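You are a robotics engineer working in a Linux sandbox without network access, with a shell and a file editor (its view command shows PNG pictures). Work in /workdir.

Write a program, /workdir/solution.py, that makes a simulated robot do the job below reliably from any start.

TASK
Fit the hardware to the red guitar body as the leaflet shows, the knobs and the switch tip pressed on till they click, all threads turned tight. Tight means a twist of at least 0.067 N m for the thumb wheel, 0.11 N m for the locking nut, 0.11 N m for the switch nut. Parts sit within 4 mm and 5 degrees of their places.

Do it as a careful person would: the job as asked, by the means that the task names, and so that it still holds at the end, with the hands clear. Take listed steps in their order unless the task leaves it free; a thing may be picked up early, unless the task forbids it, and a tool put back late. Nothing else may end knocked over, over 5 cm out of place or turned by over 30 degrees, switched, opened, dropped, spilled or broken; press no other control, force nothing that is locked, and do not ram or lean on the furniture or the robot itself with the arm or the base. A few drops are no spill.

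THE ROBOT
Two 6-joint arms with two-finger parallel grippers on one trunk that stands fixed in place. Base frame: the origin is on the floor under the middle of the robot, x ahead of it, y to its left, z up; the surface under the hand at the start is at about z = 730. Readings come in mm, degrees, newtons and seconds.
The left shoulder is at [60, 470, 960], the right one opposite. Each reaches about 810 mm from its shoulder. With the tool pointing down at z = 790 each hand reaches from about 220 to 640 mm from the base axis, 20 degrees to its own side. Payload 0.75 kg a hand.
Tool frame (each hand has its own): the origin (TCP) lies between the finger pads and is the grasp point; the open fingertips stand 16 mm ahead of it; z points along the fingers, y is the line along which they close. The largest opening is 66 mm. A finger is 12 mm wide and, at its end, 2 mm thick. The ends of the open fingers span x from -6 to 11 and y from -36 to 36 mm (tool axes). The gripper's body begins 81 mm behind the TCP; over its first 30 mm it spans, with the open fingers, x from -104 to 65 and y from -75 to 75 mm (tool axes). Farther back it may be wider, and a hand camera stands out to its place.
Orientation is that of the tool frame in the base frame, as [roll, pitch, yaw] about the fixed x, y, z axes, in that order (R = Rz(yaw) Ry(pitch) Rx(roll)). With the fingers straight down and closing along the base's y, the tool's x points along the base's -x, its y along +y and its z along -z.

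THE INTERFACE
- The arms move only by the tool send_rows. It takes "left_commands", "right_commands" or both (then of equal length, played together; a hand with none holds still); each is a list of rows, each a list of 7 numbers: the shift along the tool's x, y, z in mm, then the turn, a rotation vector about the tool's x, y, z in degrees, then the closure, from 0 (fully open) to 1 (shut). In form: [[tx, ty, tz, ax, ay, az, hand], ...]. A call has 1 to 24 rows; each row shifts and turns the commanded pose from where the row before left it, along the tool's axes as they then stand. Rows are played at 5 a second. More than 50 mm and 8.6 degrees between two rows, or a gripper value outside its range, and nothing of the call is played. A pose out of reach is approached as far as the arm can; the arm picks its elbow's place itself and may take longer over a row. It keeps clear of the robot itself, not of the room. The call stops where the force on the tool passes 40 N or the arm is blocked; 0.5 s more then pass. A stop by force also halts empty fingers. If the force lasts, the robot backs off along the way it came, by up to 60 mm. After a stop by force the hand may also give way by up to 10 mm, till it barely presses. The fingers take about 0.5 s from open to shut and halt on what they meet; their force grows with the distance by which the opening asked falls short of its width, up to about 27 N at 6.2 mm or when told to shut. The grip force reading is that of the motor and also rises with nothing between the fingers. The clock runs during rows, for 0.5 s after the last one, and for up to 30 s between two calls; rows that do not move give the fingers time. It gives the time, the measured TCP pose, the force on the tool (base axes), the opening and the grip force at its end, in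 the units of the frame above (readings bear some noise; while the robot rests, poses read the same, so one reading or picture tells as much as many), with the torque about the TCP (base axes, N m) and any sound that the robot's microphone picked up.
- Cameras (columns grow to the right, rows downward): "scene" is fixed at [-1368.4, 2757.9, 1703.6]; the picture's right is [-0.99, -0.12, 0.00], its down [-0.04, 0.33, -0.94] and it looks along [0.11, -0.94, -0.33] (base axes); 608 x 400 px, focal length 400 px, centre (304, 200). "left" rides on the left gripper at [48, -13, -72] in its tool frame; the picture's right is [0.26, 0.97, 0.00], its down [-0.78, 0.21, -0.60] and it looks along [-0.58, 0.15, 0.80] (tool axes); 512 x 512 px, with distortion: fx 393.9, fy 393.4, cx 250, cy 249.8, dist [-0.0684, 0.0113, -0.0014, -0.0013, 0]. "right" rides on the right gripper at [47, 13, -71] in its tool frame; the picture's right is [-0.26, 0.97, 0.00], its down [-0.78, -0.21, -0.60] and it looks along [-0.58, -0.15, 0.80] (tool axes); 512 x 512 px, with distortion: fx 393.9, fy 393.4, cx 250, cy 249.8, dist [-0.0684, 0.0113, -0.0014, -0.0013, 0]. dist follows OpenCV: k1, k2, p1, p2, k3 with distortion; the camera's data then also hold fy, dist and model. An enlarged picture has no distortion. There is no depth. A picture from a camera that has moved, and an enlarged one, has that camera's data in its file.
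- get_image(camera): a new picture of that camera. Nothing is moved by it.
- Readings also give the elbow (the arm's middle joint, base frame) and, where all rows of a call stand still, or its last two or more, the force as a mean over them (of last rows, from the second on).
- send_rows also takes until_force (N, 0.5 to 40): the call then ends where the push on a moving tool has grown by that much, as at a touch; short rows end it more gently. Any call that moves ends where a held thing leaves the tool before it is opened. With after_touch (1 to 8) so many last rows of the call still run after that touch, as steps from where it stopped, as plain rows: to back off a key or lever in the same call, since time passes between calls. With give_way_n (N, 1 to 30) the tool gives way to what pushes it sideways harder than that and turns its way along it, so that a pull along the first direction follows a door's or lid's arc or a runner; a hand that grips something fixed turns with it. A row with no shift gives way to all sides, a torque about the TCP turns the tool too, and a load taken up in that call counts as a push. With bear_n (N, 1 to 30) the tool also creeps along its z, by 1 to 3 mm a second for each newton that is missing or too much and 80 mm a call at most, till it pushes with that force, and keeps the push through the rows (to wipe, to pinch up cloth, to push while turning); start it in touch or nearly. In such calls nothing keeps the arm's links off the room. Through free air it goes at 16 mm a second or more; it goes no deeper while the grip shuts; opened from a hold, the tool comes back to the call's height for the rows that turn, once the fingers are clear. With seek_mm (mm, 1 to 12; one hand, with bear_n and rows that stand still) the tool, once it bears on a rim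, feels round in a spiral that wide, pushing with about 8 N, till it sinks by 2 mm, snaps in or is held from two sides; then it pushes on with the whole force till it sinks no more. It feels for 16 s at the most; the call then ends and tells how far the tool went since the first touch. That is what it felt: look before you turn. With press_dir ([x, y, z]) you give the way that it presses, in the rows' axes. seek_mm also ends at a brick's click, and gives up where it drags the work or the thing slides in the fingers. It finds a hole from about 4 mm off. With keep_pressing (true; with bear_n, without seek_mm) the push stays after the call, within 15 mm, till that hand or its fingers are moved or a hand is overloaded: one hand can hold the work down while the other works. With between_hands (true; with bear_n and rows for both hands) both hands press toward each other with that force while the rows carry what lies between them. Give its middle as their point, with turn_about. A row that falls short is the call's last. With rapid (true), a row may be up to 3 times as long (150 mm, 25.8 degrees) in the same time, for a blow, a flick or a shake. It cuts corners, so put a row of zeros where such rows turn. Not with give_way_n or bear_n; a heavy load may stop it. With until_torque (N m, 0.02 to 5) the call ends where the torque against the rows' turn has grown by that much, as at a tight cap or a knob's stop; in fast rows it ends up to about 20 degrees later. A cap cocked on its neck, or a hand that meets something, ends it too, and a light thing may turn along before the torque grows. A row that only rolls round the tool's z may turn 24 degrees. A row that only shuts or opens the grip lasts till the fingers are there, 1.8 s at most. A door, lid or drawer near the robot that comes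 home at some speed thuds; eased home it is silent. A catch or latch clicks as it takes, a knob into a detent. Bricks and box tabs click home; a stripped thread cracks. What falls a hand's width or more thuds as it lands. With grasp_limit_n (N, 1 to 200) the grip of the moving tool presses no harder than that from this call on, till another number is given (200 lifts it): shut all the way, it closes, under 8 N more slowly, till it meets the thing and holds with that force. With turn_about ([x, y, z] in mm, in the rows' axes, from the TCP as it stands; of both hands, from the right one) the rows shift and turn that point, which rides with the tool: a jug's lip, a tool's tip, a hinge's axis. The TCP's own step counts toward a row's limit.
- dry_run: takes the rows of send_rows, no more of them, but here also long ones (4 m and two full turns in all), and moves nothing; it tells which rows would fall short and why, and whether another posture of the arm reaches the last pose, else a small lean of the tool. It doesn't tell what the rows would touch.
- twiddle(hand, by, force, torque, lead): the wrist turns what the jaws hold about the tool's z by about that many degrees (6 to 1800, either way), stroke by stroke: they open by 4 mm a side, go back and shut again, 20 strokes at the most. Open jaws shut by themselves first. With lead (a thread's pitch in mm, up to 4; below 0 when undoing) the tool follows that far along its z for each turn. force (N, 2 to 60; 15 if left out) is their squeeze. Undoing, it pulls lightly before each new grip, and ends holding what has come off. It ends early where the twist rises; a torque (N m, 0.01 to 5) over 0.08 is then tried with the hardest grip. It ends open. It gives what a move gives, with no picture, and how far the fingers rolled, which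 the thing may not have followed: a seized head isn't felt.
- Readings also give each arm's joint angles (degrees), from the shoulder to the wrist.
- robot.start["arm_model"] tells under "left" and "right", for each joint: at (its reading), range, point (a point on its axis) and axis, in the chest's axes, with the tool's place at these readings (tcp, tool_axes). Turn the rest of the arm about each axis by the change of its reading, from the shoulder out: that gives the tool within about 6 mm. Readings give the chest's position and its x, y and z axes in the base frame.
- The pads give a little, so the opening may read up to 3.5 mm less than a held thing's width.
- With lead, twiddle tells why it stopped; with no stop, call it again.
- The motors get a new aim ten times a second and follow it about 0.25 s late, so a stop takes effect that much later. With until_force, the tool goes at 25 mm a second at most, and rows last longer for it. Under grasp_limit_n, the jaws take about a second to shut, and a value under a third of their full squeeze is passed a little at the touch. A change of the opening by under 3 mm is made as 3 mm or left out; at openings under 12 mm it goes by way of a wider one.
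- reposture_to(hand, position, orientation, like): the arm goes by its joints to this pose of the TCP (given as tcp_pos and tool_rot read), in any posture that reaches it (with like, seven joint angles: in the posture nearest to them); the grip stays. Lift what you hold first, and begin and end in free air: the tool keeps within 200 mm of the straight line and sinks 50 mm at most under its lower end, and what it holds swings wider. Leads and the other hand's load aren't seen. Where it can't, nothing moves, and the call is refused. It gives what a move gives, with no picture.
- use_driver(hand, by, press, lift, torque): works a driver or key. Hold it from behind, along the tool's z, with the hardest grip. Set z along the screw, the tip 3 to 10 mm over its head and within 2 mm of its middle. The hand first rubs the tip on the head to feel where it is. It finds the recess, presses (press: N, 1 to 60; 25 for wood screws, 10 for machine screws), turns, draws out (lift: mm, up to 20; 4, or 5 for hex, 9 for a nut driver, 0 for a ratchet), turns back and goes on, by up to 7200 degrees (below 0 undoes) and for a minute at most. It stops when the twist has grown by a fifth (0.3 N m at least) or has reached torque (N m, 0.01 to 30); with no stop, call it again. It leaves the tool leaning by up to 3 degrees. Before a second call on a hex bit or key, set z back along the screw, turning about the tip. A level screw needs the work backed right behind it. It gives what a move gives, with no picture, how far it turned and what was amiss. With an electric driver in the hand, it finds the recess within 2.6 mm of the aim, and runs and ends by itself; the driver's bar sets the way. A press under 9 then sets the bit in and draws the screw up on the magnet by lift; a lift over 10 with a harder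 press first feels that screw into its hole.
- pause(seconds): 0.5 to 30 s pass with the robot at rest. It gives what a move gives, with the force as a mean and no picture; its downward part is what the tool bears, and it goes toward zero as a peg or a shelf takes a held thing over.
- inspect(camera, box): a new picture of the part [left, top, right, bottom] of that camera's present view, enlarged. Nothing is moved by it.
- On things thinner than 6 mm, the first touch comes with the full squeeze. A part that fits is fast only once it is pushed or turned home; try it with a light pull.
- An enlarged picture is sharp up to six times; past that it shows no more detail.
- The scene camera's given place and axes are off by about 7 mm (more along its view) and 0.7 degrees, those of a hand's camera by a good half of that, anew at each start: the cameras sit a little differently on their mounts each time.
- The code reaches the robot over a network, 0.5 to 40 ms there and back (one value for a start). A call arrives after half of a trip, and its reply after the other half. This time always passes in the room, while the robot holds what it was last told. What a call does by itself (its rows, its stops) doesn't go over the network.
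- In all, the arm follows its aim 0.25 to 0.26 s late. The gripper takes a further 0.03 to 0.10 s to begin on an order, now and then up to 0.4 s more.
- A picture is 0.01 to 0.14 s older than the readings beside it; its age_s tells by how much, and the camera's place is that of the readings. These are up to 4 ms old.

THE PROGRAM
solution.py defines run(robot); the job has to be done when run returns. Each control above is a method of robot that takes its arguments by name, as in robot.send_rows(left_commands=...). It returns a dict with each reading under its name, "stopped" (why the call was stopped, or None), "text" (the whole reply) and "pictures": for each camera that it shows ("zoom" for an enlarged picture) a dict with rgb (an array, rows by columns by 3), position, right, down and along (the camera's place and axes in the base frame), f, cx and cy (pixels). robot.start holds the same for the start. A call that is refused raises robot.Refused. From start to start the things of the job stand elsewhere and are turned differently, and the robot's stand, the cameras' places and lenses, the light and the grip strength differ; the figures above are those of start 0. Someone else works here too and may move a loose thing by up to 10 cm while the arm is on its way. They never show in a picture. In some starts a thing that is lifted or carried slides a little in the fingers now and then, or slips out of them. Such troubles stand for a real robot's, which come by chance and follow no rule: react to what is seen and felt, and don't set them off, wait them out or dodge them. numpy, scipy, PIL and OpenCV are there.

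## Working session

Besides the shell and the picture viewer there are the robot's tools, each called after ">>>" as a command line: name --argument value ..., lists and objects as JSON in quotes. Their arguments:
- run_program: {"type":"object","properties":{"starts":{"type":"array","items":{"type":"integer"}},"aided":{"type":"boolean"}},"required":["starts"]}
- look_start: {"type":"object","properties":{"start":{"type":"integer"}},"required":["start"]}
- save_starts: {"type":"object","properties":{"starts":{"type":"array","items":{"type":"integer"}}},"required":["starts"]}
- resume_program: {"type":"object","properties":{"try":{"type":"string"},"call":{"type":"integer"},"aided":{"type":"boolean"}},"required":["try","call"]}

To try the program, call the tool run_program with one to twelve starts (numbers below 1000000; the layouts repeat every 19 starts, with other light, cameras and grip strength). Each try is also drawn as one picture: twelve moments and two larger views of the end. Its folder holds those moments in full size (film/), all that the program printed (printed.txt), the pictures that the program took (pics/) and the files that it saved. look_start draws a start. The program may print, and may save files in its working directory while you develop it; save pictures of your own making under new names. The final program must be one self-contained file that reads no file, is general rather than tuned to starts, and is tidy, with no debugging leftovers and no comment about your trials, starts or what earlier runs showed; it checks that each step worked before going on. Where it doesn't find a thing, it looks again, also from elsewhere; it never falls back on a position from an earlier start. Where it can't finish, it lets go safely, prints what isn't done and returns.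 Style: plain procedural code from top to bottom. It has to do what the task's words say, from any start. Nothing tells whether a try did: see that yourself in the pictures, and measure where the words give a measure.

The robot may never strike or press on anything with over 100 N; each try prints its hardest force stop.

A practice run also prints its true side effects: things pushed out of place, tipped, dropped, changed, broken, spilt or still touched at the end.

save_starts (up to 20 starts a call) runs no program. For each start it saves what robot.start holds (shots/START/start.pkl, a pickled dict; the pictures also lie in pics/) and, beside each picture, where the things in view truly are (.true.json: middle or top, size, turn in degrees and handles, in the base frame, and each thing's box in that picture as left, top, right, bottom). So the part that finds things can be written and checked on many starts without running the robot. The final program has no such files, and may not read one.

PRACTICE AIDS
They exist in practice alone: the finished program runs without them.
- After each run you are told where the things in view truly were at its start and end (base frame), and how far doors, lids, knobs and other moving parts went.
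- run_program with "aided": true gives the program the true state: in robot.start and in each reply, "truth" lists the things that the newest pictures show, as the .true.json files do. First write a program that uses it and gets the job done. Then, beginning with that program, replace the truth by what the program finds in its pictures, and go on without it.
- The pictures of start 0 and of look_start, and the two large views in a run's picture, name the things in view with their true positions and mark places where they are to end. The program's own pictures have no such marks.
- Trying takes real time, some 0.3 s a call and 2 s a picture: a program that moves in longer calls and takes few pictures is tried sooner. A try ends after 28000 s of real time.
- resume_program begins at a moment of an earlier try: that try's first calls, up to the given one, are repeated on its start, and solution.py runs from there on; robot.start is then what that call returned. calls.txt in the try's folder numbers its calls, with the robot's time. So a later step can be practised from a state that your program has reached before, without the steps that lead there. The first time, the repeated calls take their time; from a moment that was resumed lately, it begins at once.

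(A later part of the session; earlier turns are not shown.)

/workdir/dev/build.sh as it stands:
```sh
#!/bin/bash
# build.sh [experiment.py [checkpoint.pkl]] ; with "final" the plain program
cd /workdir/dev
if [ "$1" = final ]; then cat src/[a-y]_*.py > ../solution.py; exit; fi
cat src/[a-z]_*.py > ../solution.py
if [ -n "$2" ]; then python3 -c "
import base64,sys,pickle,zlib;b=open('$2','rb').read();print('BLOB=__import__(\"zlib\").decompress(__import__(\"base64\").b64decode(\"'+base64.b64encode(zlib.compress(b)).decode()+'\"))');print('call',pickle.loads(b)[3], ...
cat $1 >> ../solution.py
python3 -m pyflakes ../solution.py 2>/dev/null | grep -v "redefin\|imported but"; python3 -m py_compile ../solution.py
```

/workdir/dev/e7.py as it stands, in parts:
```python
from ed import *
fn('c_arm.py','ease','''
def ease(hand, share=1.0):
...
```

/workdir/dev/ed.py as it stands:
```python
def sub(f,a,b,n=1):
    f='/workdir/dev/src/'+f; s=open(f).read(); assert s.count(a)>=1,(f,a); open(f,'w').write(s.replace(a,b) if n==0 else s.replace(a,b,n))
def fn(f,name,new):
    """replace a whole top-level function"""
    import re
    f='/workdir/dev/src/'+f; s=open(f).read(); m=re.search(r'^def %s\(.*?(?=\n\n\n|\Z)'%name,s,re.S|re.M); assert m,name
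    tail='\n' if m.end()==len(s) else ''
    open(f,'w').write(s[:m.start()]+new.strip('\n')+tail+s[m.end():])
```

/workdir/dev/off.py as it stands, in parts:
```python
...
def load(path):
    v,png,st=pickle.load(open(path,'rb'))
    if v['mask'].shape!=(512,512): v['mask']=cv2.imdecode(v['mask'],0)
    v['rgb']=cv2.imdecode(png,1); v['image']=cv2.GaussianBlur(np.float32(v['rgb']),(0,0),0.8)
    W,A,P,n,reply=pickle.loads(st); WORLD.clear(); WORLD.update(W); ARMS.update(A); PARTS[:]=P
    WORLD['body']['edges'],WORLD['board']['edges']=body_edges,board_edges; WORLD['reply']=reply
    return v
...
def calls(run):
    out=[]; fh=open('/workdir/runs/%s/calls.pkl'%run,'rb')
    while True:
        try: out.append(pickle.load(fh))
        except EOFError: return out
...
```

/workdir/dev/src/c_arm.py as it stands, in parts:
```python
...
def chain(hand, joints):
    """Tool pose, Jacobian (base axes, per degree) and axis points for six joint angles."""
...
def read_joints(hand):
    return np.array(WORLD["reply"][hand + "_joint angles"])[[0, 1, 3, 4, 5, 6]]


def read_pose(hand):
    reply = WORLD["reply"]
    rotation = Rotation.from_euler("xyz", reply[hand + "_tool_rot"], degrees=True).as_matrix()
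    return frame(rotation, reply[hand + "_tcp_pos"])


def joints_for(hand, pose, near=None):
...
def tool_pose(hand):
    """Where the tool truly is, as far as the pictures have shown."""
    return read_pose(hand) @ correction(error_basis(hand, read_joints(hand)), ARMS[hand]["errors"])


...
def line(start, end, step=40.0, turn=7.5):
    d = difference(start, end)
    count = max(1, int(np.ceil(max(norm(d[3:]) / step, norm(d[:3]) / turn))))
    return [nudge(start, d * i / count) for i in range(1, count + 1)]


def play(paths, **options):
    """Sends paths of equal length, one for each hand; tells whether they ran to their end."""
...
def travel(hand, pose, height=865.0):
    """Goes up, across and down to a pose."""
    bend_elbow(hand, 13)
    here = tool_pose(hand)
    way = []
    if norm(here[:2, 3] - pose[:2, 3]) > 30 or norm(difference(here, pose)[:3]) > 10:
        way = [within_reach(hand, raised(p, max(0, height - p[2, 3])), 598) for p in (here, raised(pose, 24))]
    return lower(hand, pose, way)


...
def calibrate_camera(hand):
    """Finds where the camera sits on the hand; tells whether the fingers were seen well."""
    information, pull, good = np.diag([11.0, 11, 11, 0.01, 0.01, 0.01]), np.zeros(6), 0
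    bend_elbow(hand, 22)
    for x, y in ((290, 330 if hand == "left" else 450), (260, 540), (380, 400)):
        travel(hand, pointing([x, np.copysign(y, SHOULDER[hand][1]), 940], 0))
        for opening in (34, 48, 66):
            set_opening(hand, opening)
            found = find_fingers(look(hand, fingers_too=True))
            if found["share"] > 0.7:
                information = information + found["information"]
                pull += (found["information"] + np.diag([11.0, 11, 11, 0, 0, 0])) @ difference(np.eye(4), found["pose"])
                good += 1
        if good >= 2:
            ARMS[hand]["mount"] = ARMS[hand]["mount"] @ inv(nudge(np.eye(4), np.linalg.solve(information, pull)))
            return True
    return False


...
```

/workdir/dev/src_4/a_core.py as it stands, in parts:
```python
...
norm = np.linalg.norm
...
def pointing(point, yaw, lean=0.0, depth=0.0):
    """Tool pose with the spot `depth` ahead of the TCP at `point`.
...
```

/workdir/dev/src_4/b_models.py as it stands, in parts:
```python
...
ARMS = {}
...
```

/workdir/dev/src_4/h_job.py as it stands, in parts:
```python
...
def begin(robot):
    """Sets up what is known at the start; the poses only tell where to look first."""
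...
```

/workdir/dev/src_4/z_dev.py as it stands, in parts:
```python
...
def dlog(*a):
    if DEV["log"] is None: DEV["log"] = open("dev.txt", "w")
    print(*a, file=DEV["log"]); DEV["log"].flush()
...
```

>>> run_program --starts '[75]' --aided true

```text
start 75: the program ran to its end; ended at 8 s after 5 calls; force stops 0; side effects: none; picture: runs/062_start75/film.png
truly, at the start (base frame, mm): open-coil pickup middle [503.0, 239.0, 742.0], turned -86.0 degrees; pickup ring middle [558.0, -380.0, 749.0], turned -102.0 degrees; covered pickup middle [364.0, 251.0, 742.0], turned -69.0 degrees; pickup ring middle [538.0, -478.0, 749.0], turned -102.0 degrees; guitar bridge middle [656.0, 240.0, 736.0], turned -89.0 degrees; tailpiece middle [569.0, 309.0, 737.0], turned -100.0 degrees; switch washer middle [474.0, -342.0, 748.0], turned -102.0 degrees; thumb wheel middle [419.0, -316.0, 749.0], turned -102.0 degrees; locking nut middle [396.0, -426.0, 746.0], turned -102.0 degrees; thumb wheel middle [407.0, -371.0, 749.0], turned -102.0 degrees; locking nut middle [384.0, -480.0, 746.0], turned -102.0 degrees; switch nut middle [460.0, -410.0, 751.0], turned -102.0 degrees; switch tip middle [447.0, -474.0, 749.0], turned -102.0 degrees; guitar body middle [557.0, -30.0, 770.0], turned -90.0 degrees; parts board middle [460.0, -410.0, 740.0], turned -102.0 degrees
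truly, at the end (base frame, mm): open-coil pickup middle [503.0, 239.0, 742.0], turned -86.0 degrees; pickup ring middle [558.0, -380.0, 749.0], turned -102.0 degrees; covered pickup middle [364.0, 251.0, 742.0], turned -69.0 degrees; pickup ring middle [538.0, -478.0, 749.0], turned -102.0 degrees; guitar bridge middle [656.0, 240.0, 736.0], turned -89.0 degrees; tailpiece middle [569.0, 309.0, 737.0], turned -100.0 degrees; switch washer middle [474.0, -342.0, 748.0], turned -102.0 degrees; thumb wheel middle [419.0, -316.0, 749.0], turned -102.0 degrees; locking nut middle [396.0, -426.0, 746.0], turned -102.0 degrees; thumb wheel middle [407.0, -371.0, 749.0], turned -102.0 degrees; locking nut middle [384.0, -480.0, 746.0], turned -102.0 degrees; switch nut middle [460.0, -410.0, 751.0], turned -102.0 degrees; switch tip middle [447.0, -474.0, 749.0], turned -102.0 degrees; guitar body middle [557.0, -30.0, 770.0], turned -90.0 degrees; parts board middle [460.0, -410.0, 740.0], turned -102.0 degrees
```

```bash
cd /workdir/dev; cut -c1-300 ../runs/062_start75/dev.txt
```

```text
JJ start [ 59.4  61.8  10.6   0.  110.1  59. ]
!1 1s   l [350.1, -20.4, 936.0] F[-0.3, 1.0, -2.2] Mz-0.01 o65.9/0.0  {'left hand out of reach, approached as far as the arm can': 'row 1 (row 1: the arm is stretched; short by 4.0 mm and 0.0 degrees)'}
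JJ out 4 [ 59.4  62.8   9.5   0.1 110.7  59. ] [350.1 -20.4 936. ]
!2 2s   l [350.3, -20.1, 935.5] F[-0.3, 0.4, -1.9] Mz-0.03 o65.9/0.2  {'left hand out of reach, approached as far as the arm can': 'row 1 (row 1: the arm is stretched; short by 5.0 mm and 0.0 degrees)'}
JJ out 10 [ 59.4  62.8   9.5   0.1 110.7  59. ] [350.3 -20.1 935.5]
!3 2s   l [350.3, -20.1, 935.5] F[-0.5, 1.4, -2.7] Mz-0.06 o65.9/0.0  {'left hand out of reach, approached as far as the arm can': 'row 1 (row 1: the arm is stretched; short by 6.0 mm and 0.0 degrees)'}
JJ out 20 [ 59.4  62.8   9.5   0.  110.7  59. ] [350.3 -20.1 935.5]
!4 3s   l [350.3, -20.1, 935.6] F[-1.9, 0.6, -2.5] Mz-0.01 o65.9/0.1  {'left hand out of reach, approached as far as the arm can': 'row 1 (row 1: the arm is stretched; short by 9.0 mm and 0.0 degrees)'}
JJ out 35 [ 59.4  62.8   9.6   0.  110.6  59. ] [350.3 -20.1 935.6]
!5 8s   l [347.4, -9.4, 941.7] F[2.2, -5.6, 2.7] Mz0.02 o65.9/0.1 stopped in row 18 (left hand): the arm was blocked; the commanded pose is now the measured one 
JJ parked [ 59.   66.    1.8   0.3 117.1  58.7] [347.4  -9.4 941.7]
```

```bash
cd /workdir/dev; cat > x33.py <<'E'
def by_joints(hand, change, count=1, **o):
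    j = read_joints(hand)
    forget = ARMS[hand]["aim"]
    j0 = joints_for(hand, forget)
    path = [chain(hand, j + np.array(change) * (i + 1) / count)[0] for i in range(count)]
    path = line(forget, path[0], 49, 8.4) + path[1:]
    play({hand: path + path[-1:]}, **o)
    dlog("JJ", change, read_joints(hand), read_pose(hand)[:3, 3])
def run(robot):
    begin(robot)
    hand = "left"
    dlog("JJ start", read_joints(hand))
    by_joints(hand, [0, -2.5, 5, 0, 8, 0], 2)
    by_joints(hand, [0, -5, 10, 0, -5, 0], 2)
    by_joints(hand, [0, -5, 10, 0, -5, 0], 2)
    travel(hand, pointing([290, 330, 930], 0))
    dlog("JJ parked", read_joints("left"), tool_pose("left")[:3, 3])
def bend_elbow(*a): pass
E
./build.sh x33.py
```

```text
(no output)
```

>>> run_program --starts '[75]' --aided true

```text
start 75: the program ran to its end; ended at 7 s after 4 calls; force stops 0; side effects: none; picture: runs/063_start75/film.png
truly, at the start (base frame, mm): open-coil pickup middle [503.0, 239.0, 742.0], turned -86.0 degrees; pickup ring middle [558.0, -380.0, 749.0], turned -102.0 degrees; covered pickup middle [364.0, 251.0, 742.0], turned -69.0 degrees; pickup ring middle [538.0, -478.0, 749.0], turned -102.0 degrees; guitar bridge middle [656.0, 240.0, 736.0], turned -89.0 degrees; tailpiece middle [569.0, 309.0, 737.0], turned -100.0 degrees; switch washer middle [474.0, -342.0, 748.0], turned -102.0 degrees; thumb wheel middle [419.0, -316.0, 749.0], turned -102.0 degrees; locking nut middle [396.0, -426.0, 746.0], turned -102.0 degrees; thumb wheel middle [407.0, -371.0, 749.0], turned -102.0 degrees; locking nut middle [384.0, -480.0, 746.0], turned -102.0 degrees; switch nut middle [460.0, -410.0, 751.0], turned -102.0 degrees; switch tip middle [447.0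, -474.0, 749.0], turned -102.0 degrees; guitar body middle [557.0, -30.0, 770.0], turned -90.0 degrees; parts board middle [460.0, -410.0, 740.0], turned -102.0 degrees
truly, at the end (base frame, mm): open-coil pickup middle [503.0, 239.0, 742.0], turned -86.0 degrees; pickup ring middle [558.0, -380.0, 749.0], turned -102.0 degrees; covered pickup middle [364.0, 251.0, 742.0], turned -69.0 degrees; pickup ring middle [538.0, -478.0, 749.0], turned -102.0 degrees; guitar bridge middle [656.0, 240.0, 736.0], turned -89.0 degrees; tailpiece middle [569.0, 309.0, 737.0], turned -100.0 degrees; switch washer middle [474.0, -342.0, 748.0], turned -102.0 degrees; thumb wheel middle [419.0, -316.0, 749.0], turned -102.0 degrees; locking nut middle [396.0, -426.0, 746.0], turned -102.0 degrees; thumb wheel middle [407.0, -371.0, 749.0], turned -102.0 degrees; locking nut middle [384.0, -480.0, 746.0], turned -102.0 degrees; switch nut middle [460.0, -410.0, 751.0], turned -102.0 degrees; switch tip middle [447.0, -474.0, 749.0], turned -102.0 degrees; valve middle [453.0, 475.0, 779.0], turned -90.0 degrees; valve holder middle [453.0, 475.0, 739.0], turned -90.0 degrees; parts board middle [460.0, -410.0, 740.0], turned -102.0 degrees
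```

```bash
cd /workdir/dev; cut -c1-300 ../runs/063_start75/dev.txt
```

```text
JJ start [ 59.4  61.8  10.6   0.  110.1  59. ]
#1 1s   l [331.7, 11.8, 949.2] F[-3.0, 5.7, 0.1] Mz0.01 o65.9/0.0  
JJ [0, -2.5, 5, 0, 8, 0] [ 59.4  58.5  16.5   0.  117.8  59. ] [331.7  11.8 949.2]
#2 2s   l [328.9, 16.0, 938.0] F[9.6, -15.5, 0.8] Mz0.0 o65.9/0.1  
JJ [0, -5, 10, 0, -5, 0] [ 59.4  54.8  26.    0.  113.1  59. ] [328.9  16.  938. ]
#3 3s   l [324.0, 23.8, 925.3] F[9.4, -16.6, -0.4] Mz-0.01 o65.9/0.3  
JJ [0, -5, 10, 0, -5, 0] [ 59.4  51.   36.    0.1 108.   59. ] [324.   23.8 925.3]
#4 7s   l [288.3, 331.0, 929.9] F[-0.5, 0.4, 3.2] Mz-0.01 o65.9/0.0  
JJ parked [ 30.9 -11.5 128.5   0.8  62.6  30.5] [288.3 331.  929.9]
```

```bash
cd /workdir/dev; python3 - <<'E'
from ed import *
fn('c_arm.py','bend_elbow','''
def bend_elbow(hand):
    """Bends an arm that is nearly straight.

    The elbow is straight at 11 degrees and may fold the wrong way from there; swinging the hand inward prevents that.
    """
    for _ in range(5):
        joints = read_joints(hand)
        if joints[2] > 22:
            return
        change = np.array([0, -2.5, 5, 0, 8, 0] if joints[2] < 15 else [0, -6, 10, 0, -4, 0])
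        half, whole = (chain(hand, joints + share * change)[0] for share in (0.5, 1))
        play({hand: line(ARMS[hand]["aim"], half, 49, 8.4) + [whole, whole]})
''')
sub('c_arm.py','    bend_elbow(hand, 13)\n','')
sub('c_arm.py','bend_elbow(hand, 22)','bend_elbow(hand)')
E
cat > x33.py <<'E'
def run(robot):
    begin(robot)
    dlog("JJ start", read_joints("left"))
    calibrate_camera("left")
    dlog("JJ parked", read_joints("left"), tool_pose("left")[:3, 3])
E
./build.sh x33.py
```

```text
(no output)
```

>>> save_starts --starts '[100,101,102,103,104,105,106,107,108,109,110,111,112,113,114,115,116,117,118,119]'

```text
shots/100: start.pkl, pics/000_scene.true.json, pics/000_right.true.json, pics/000_left.true.json
shots/101: start.pkl, pics/000_scene.true.json, pics/000_right.true.json, pics/000_left.true.json
shots/102: start.pkl, pics/000_scene.true.json, pics/000_right.true.json, pics/000_left.true.json
shots/103: start.pkl, pics/000_scene.true.json, pics/000_right.true.json, pics/000_left.true.json
shots/104: start.pkl, pics/000_scene.true.json, pics/000_right.true.json, pics/000_left.true.json
shots/105: start.pkl, pics/000_scene.true.json, pics/000_right.true.json, pics/000_left.true.json
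shots/106: start.pkl, pics/000_scene.true.json, pics/000_right.true.json, pics/000_left.true.json
shots/107: start.pkl, pics/000_scene.true.json, pics/000_right.true.json, pics/000_left.true.json
shots/108: start.pkl, pics/000_scene.true.json, pics/000_right.true.json, pics/000_left.true.json
shots/109: start.pkl, pics/000_scene.true.json, pics/000_right.true.json, pics/000_left.true.json
shots/110: start.pkl, pics/000_scene.true.json, pics/000_right.true.json, pics/000_left.true.json
shots/111: start.pkl, pics/000_scene.true.json, pics/000_right.true.json, pics/000_left.true.json
shots/112: start.pkl, pics/000_scene.true.json, pics/000_right.true.json, pics/000_left.true.json
shots/113: start.pkl, pics/000_scene.true.json, pics/000_right.true.json, pics/000_left.true.json
shots/114: start.pkl, pics/000_scene.true.json, pics/000_right.true.json, pics/000_left.true.json
shots/115: start.pkl, pics/000_scene.true.json, pics/000_right.true.json, pics/000_left.true.json
shots/116: start.pkl, pics/000_scene.true.json, pics/000_right.true.json, pics/000_left.true.json
shots/117: start.pkl, pics/000_scene.true.json, pics/000_right.true.json, pics/000_left.true.json
shots/118: start.pkl, pics/000_scene.true.json, pics/000_right.true.json, pics/000_left.true.json
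shots/119: start.pkl, pics/000_scene.true.json, pics/000_right.true.json, pics/000_left.true.json
```

```bash
cd /workdir/dev; python3 - <<'E'
import pickle
for d in range(100,120):
    s=pickle.load(open('../shots/%d/start.pkl'%d,'rb'))
    print(d,s['left_tcp_pos'],s['left_joint angles'][1:6:2],s['right_joint angles'][3])
E
```

```text
100 [286.9, -18.7, 958.1] [41.2, 46.6, 93.2] 99.4
101 [351.7, 4.0, 957.7] [45.2, 39.4, 96.5] 110.6
102 [351.6, -7.3, 957.4] [49.5, 31.4, 100.2] 102.6
103 [284.8, -34.8, 957.5] [46.4, 37.2, 97.5] 113.1
104 [285.3, -27.0, 957.6] [43.6, 42.3, 95.1] 114.6
105 [285.7, -32.2, 987.0] [47.8, 28.8, 104.4] 102.3
106 [351.1, -13.0, 957.3] [52.4, 25.8, 102.9] 110.8
107 [350.7, 1.3, 957.4] [46.0, 38.1, 97.1] 114.3
108 [286.1, -24.4, 958.0] [42.9, 43.6, 94.5] 112.8
109 [351.5, 6.5, 957.8] [44.3, 41.0, 95.8] 104.3
110 [352.1, 1.2, 958.1] [46.1, 37.6, 97.3] 93.9
111 [285.6, -28.8, 957.8] [44.2, 41.3, 95.5] 111.8
112 [283.9, -45.1, 957.3] [50.8, 28.9, 101.4] 100.7
113 [286.6, -17.6, 988.1] [42.0, 39.5, 99.6] 125.3
114 [351.6, -18.1, 957.5] [57.3, 16.2, 107.5] 121.9
115 [351.3, -5.9, 957.2] [48.9, 32.6, 99.6] 94.0
116 [351.1, 3.7, 957.3] [45.2, 39.4, 96.5] 111.4
117 [284.5, -36.5, 957.1] [47.0, 36.1, 98.0] 125.2
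118 [395.1, 470.6, 1024.6] [-3.6, 101.0, 83.4] 110.3
119 [286.3, -26.8, 958.1] [43.7, 42.1, 95.2] 113.0
```

>>> run_program --starts '[75,15,3]' --aided true

```text
start 75: the program ran to its end; ended at 9 s after 9 calls; force stops 0; side effects: none; picture: runs/065_start75/film.png
truly, at the start (base frame, mm): open-coil pickup middle [503.0, 239.0, 742.0], turned -86.0 degrees; pickup ring middle [558.0, -380.0, 749.0], turned -102.0 degrees; covered pickup middle [364.0, 251.0, 742.0], turned -69.0 degrees; pickup ring middle [538.0, -478.0, 749.0], turned -102.0 degrees; guitar bridge middle [656.0, 240.0, 736.0], turned -89.0 degrees; tailpiece middle [569.0, 309.0, 737.0], turned -100.0 degrees; switch washer middle [474.0, -342.0, 748.0], turned -102.0 degrees; thumb wheel middle [419.0, -316.0, 749.0], turned -102.0 degrees; locking nut middle [396.0, -426.0, 746.0], turned -102.0 degrees; thumb wheel middle [407.0, -371.0, 749.0], turned -102.0 degrees; locking nut middle [384.0, -480.0, 746.0], turned -102.0 degrees; switch nut middle [460.0, -410.0, 751.0], turned -102.0 degrees; switch tip middle [447.0, -474.0, 749.0], turned -102.0 degrees; guitar body middle [557.0, -30.0, 770.0], turned -90.0 degrees; parts board middle [460.0, -410.0, 740.0], turned -102.0 degrees
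truly, at the end (base frame, mm): open-coil pickup middle [503.0, 239.0, 742.0], turned -86.0 degrees; pickup ring middle [558.0, -380.0, 749.0], turned -102.0 degrees; covered pickup middle [364.0, 251.0, 742.0], turned -69.0 degrees; pickup ring middle [538.0, -478.0, 749.0], turned -102.0 degrees; guitar bridge middle [656.0, 240.0, 736.0], turned -89.0 degrees; tailpiece middle [569.0, 309.0, 737.0], turned -100.0 degrees; switch washer middle [474.0, -342.0, 748.0], turned -102.0 degrees; thumb wheel middle [419.0, -316.0, 749.0], turned -102.0 degrees; locking nut middle [396.0, -426.0, 746.0], turned -102.0 degrees; thumb wheel middle [407.0, -371.0, 749.0], turned -102.0 degrees; locking nut middle [384.0, -480.0, 746.0], turned -102.0 degrees; switch nut middle [460.0, -410.0, 751.0], turned -102.0 degrees; switch tip middle [447.0, -474.0, 749.0], turned -102.0 degrees; valve middle [453.0, 475.0, 779.0], turned -90.0 degrees; valve holder middle [453.0, 475.0, 739.0], turned -90.0 degrees; parts board middle [460.0, -410.0, 740.0], turned -102.0 degrees

start 15: the program ran to its end; ended at 9 s after 8 calls; force stops 0; side effects: none; picture: runs/065_start15/film.png
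truly, at the start (base frame, mm): open-coil pickup middle [396.0, 250.0, 742.0], turned -71.0 degrees; pickup ring middle [683.0, -352.0, 749.0], turned -82.0 degrees; covered pickup middle [474.0, 344.0, 742.0], turned -86.0 degrees; pickup ring middle [696.0, -451.0, 749.0], turned -82.0 degrees; tailpiece middle [634.0, 345.0, 737.0], turned -57.0 degrees; switch washer middle [591.0, -345.0, 748.0], turned -82.0 degrees; thumb wheel middle [529.0, -339.0, 749.0], turned -82.0 degrees; locking nut middle [545.0, -450.0, 746.0], turned -82.0 degrees; thumb wheel middle [537.0, -395.0, 749.0], turned -82.0 degrees; locking nut middle [553.0, -506.0, 746.0], turned -82.0 degrees; volume knob middle [470.0, -348.0, 747.0], turned -82.0 degrees; volume knob middle [485.0, -459.0, 747.0], turned -82.0 degrees; tone knob middle [478.0, -403.0, 747.0], turned -82.0 degrees; tone knob middle [493.0, -514.0, 747.0], turned -82.0 degrees; switch nut middle [600.0, -414.0, 751.0], turned -82.0 degrees; switch tip middle [609.0, -479.0, 749.0], turned -82.0 degrees
truly, at the end (base frame, mm): open-coil pickup middle [396.0, 250.0, 742.0], turned -71.0 degrees; pickup ring middle [683.0, -352.0, 749.0], turned -82.0 degrees; covered pickup middle [474.0, 344.0, 742.0], turned -86.0 degrees; pickup ring middle [696.0, -451.0, 749.0], turned -82.0 degrees; guitar bridge middle [569.0, 244.0, 736.0], turned -86.0 degrees; tailpiece middle [634.0, 345.0, 737.0], turned -57.0 degrees; switch washer middle [591.0, -345.0, 748.0], turned -82.0 degrees; thumb wheel middle [529.0, -339.0, 749.0], turned -82.0 degrees; locking nut middle [545.0, -450.0, 746.0], turned -82.0 degrees; thumb wheel middle [537.0, -395.0, 749.0], turned -82.0 degrees; locking nut middle [553.0, -506.0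, 746.0], turned -82.0 degrees; volume knob middle [470.0, -348.0, 747.0], turned -82.0 degrees; volume knob middle [485.0, -459.0, 747.0], turned -82.0 degrees; tone knob middle [478.0, -403.0, 747.0], turned -82.0 degrees; tone knob middle [493.0, -514.0, 747.0], turned -82.0 degrees; switch nut middle [600.0, -414.0, 751.0], turned -82.0 degrees

start 3: the program ran to its end; ended at 9 s after 8 calls; force stops 0; side effects: none; picture: runs/065_start3/film.png
truly, at the start (base frame, mm): open-coil pickup middle [412.0, 274.0, 742.0], turned -54.0 degrees; pickup ring middle [602.0, -418.0, 749.0], turned -107.0 degrees; covered pickup middle [470.0, 378.0, 742.0], turned -70.0 degrees; pickup ring middle [574.0, -514.0, 749.0], turned -107.0 degrees; guitar bridge middle [620.0, 243.0, 736.0], turned -80.0 degrees; tailpiece middle [582.0, 336.0, 737.0], turned -125.0 degrees; switch washer middle [522.0, -373.0, 748.0], turned -107.0 degrees; thumb wheel middle [468.0, -342.0, 749.0], turned -107.0 degrees; locking nut middle [436.0, -450.0, 746.0], turned -107.0 degrees; thumb wheel middle [452.0, -396.0, 749.0], turned -107.0 degrees; locking nut middle [420.0, -504.0, 746.0], turned -107.0 degrees; volume knob middle [411.0, -325.0, 747.0], turned -107.0 degrees; volume knob middle [379.0, -433.0, 747.0], turned -107.0 degrees; tone knob middle [395.0, -379.0, 747.0], turned -107.0 degrees; tone knob middle [363.0, -486.0, 747.0], turned -107.0 degrees; switch nut middle [502.0, -440.0, 751.0], turned -107.0 degrees
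truly, at the end (base frame, mm): open-coil pickup middle [412.0, 274.0, 742.0], turned -54.0 degrees; pickup ring middle [602.0, -418.0, 749.0], turned -107.0 degrees; covered pickup middle [470.0, 378.0, 742.0], turned -70.0 degrees; pickup ring middle [574.0, -514.0, 749.0], turned -107.0 degrees; guitar bridge middle [620.0, 243.0, 736.0], turned -80.0 degrees; tailpiece middle [582.0, 336.0, 737.0], turned -125.0 degrees; switch washer middle [522.0, -373.0, 748.0], turned -107.0 degrees; thumb wheel middle [468.0, -342.0, 749.0], turned -107.0 degrees; locking nut middle [436.0, -450.0, 746.0], turned -107.0 degrees; thumb wheel middle [452.0, -396.0, 749.0], turned -107.0 degrees; locking nut middle [420.0, -504.0, 746.0], turned -107.0 degrees; volume knob middle [411.0, -325.0, 747.0], turned -107.0 degrees; volume knob middle [379.0, -433.0, 747.0], turned -107.0 degrees; tone knob middle [395.0, -379.0, 747.0], turned -107.0 degrees; tone knob middle [363.0, -486.0, 747.0], turned -107.0 degrees; switch nut middle [502.0, -440.0, 751.0], turned -107.0 degrees
```

```bash
cd /workdir/dev; for s in 75 15 3; do grep -v '^    f' ../runs/064_start$s/dev.txt | cut -c1-200; done; python3 -c "
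import pickle
s=pickle.load(open('../shots/118/start.pkl','rb')); print(s['right_tcp_pos'],s['right_tool_rot'],s['left_tool_rot'])"; python3 - <<'E'
import json
for t in json.load(open('/workdir/shots/118/pics/000_scene.true.json'))['things'][:30] if isinstance(json.load(open('/workdir/shots/118/pics/000_scene.true.json')),dict) else json.load(open('/workdir/shots/118/pics/000_scene.true.json'))[:30]:
    if 'body' in t['name'] or 'board' in t['name']: print(t)
E
```

```text
[337.0, -408.8, 1029.7] [-179.9, -0.7, 180.0] [179.9, -0.8, 179.9]grep: ../runs/064_start75/dev.txt: No such file or directory
grep: ../runs/064_start15/dev.txt: No such file or directory
grep: ../runs/064_start3/dev.txt: No such file or directory
```

```bash
cd /workdir/dev; for s in 75 15 3; do grep -v '^    f' ../runs/065_start$s/dev.txt | cut -c1-200; done; cat ../shots/118/pics/000_left.true.json | head -c 1500
```

```text
JJ start [ 59.4  61.8  10.6   0.  110.1  59. ]
#1 1s   l [331.7, 11.8, 949.2] F[-3.0, 5.7, 0.1] Mz0.01 o65.9/0.0  
#2 2s   l [327.3, 18.7, 948.3] F[9.5, -15.4, 1.2] Mz0.0 o65.9/0.1  
#3 6s   l [288.1, 331.0, 939.6] F[-0.1, 0.4, 1.7] Mz-0.02 o65.9/0.3  
#4 7s   l [288.2, 330.8, 938.7] F[0.8, 0.0, 2.2] Mz0.01 o33.8/0.1  
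#6 8s   l [287.6, 329.7, 938.5] F[0.5, -0.3, 2.0] Mz-0.02 o47.9/0.2  
#8 9s   l [287.8, 330.4, 938.5] F[-0.2, 0.0, 1.1] Mz0.0 o65.9/0.1  
= calibrate_camera left -> True calls 0-9 t=9 cpu 0.6
JJ parked [ 31.  -12.2 127.3   0.8  64.6  30.8] [287.8 330.4 938.5]
JJ start [ 59.2  57.7  15.3   0.  107.9  58.9]
#1 1s   l [347.3, -12.4, 955.9] F[9.5, -15.3, 1.3] Mz-0.03 o65.9/0.0  
#2 5s   l [287.8, 329.7, 938.5] F[0.3, 0.1, 3.1] Mz0.01 o65.9/0.0  
#3 6s   l [287.7, 329.7, 938.3] F[-0.4, -0.1, 2.2] Mz0.03 o33.9/0.0  
#5 8s   l [287.6, 329.8, 937.5] F[1.7, -0.9, 2.2] Mz-0.04 o48.0/0.1  
#7 9s   l [287.3, 329.4, 937.0] F[-1.5, 2.3, 1.2] Mz0.01 o65.9/0.0  
= calibrate_camera left -> True calls 0-8 t=9 cpu 0.6
JJ parked [ 31.2 -12.  127.5   0.7  64.4  31.2] [287.3 329.4 937. ]
JJ start [ 66.4  53.3  20.1   0.1 107.7  66. ]
#1 1s   l [280.2, -35.5, 975.7] F[8.7, -17.9, 3.2] Mz-0.01 o66.1/0.1  
#2 6s   l [288.3, 330.0, 939.9] F[0.1, -0.2, 3.9] Mz-0.03 o66.1/0.0  
#3 7s   l [288.0, 330.3, 938.6] F[-0.4, 0.4, 1.6] Mz-0.03 o33.9/0.1  
#5 8s   l [287.8, 329.8, 938.5] F[-0.9, 0.6, 0.1] Mz0.0 o48.1/0.2  
#7 9s   l [288.1, 330.3, 938.4] F[-1.3, 1.1, 1.1] Mz-0.03 o66.1/0.0  
= calibrate_camera left -> True calls 0-8 t=9 cpu 0.6
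JJ parked [ 30.9 -12.  127.2   0.9  64.8  30.7] [288.1 330.3 938.4]
{"time_s": 0.0, "things": [{"name": "open-coil pickup", "centre": [418.0, 263.0, 742.0], "size": [38.0, 84.0, 25.0], "yaw": -75.0, "tilt": 0, "foot_top_z": [730.0, 755.0], "box": [-21, -20, 33, 50]}, {"name": "pickup ring", "centre": [621.0, -431.0, 749.0], "size": [47.0, 94.0, 7.0], "yaw": -114.0, "tilt": 0, "foot_top_z": [746.0, 753.0]}, {"name": "covered pickup", "centre": [460.0, 329.0, 742.0], "size": [38.0, 84.0, 25.0], "yaw": -87.0, "tilt": 0, "foot_top_z": [730.0, 755.0], "box": [42, 14, 101, 119]}, {"name": "pickup ring", "centre": [581.0, -523.0, 749.0], "size": [47.0, 94.0, 7.0], "yaw": -114.0, "tilt": 0, "foot_top_z": [746.0, 753.0]}, {"name": "switch washer", "centre": [546.0, -377.0, 748.0], "size": [35.0, 33.0, 2.0], "yaw": -114.0, "tilt": 0, "foot_top_z": [747.0, 749.0]}, {"name": "thumb wheel", "centre": [497.0, -340.0, 749.0], "size": [19.0, 18.0, 5.0], "yaw": -114.0, "tilt": 0, "foot_top_z": [747.0, 752.0]}, {"name": "locking nut", "centre": [452.0, -443.0, 746.0], "size": [17.0, 17.0, 14.0], "yaw": -114.0, "tilt": 0, "foot_top_z": [739.0, 752.0]}, {"name": "thumb wheel", "centre": [475.0, -391.0, 749.0], "size": [19.0, 18.0, 5.0], "yaw": -114.0, "tilt": 0, "foot_top_z": [747.0, 752.0]}, {"name": "locking nut", "centre": [430.0, -494.0, 746.0], "size": [17.0, 17.0, 14.0], "yaw": -114.0, "tilt": 0, "foot_top_z": [739.0, 752.0]}, {"name": "volume knob", "centre": [442.0, -316.0, 747.0], "size": [26.0, 26.0, 16.0], "yaw": -114.0, "tilt": 0, "foot_top_z": [739.
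```

View /workdir/shots/118/pics/000_left.png

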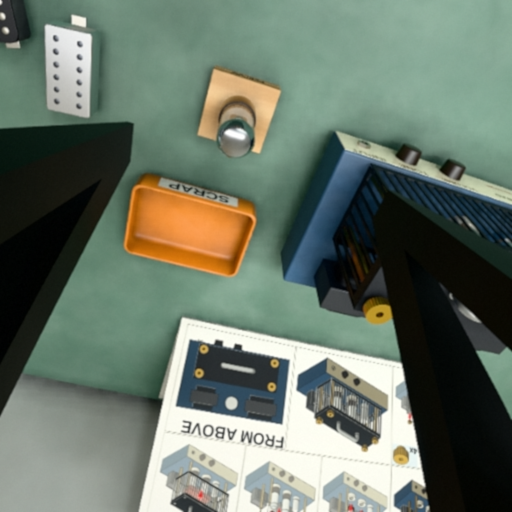

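```bash
cd /workdir/dev; python3 - <<'E'
from ed import *
fn('c_arm.py','park','''
def park(hand):
    pose = pointing([290, 330 if hand == "left" else -350, 930], 0)
    for _ in range(3):
        if norm((tool_pose(hand) - pose)[:3, 3]) > 40:
            bend_elbow(hand)
            travel(hand, pose)
''')
E
python3 - <<'E'
import off,glob
# how often would park start with an elbow under 22 degrees, and where?
import numpy as np
n=0
for r in sorted(glob.glob('/workdir/runs/058_*')):
    c=off.calls(r.split('/')[-1])
    lo=[(x[0],h[0],x[3][h+'_joint angles'][3],x[3][h+'_tcp_pos'][2]) for x in c[2:] for h in('left','right') if x[3][h+'_joint angles'][3]<22]
    print(r[-8:],len(lo),lo[:3])
E
```

```text
_start45 0 []
_start73 0 []
_start74 0 []
_start75 70 [(4, 'l', 5.5, 938.6), (6, 'l', 2.6, 948.3), (8, 'l', 2.5, 948.2)]
_start76 0 []
_start77 0 []
_start78 0 []
_start79 0 []
_start81 0 []
_start82 0 []
_start84 0 []
_start86 0 []
```

```bash
cd /workdir/dev; python3 - <<'E'
from ed import *
sub('c_arm.py','''            bend_elbow(hand)
            travel(hand, pose)''','''            travel(hand, pose)''')
sub('c_arm.py','''np.zeros(6), 0
    bend_elbow(hand)
''','''np.zeros(6), 0
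''')
sub('c_arm.py','''    """Goes up, across and down to a pose."""
''','''    """Goes up, across and down to a pose."""
    bend_elbow(hand)
''')
E
grep -n bend_elbow src/*.py; ./build.sh x0.py; python3 -m py_compile ../solution.py && cp -r src src_5
```

```text
src/c_arm.py:212:def bend_elbow(hand):
src/c_arm.py:228:    bend_elbow(hand)
```

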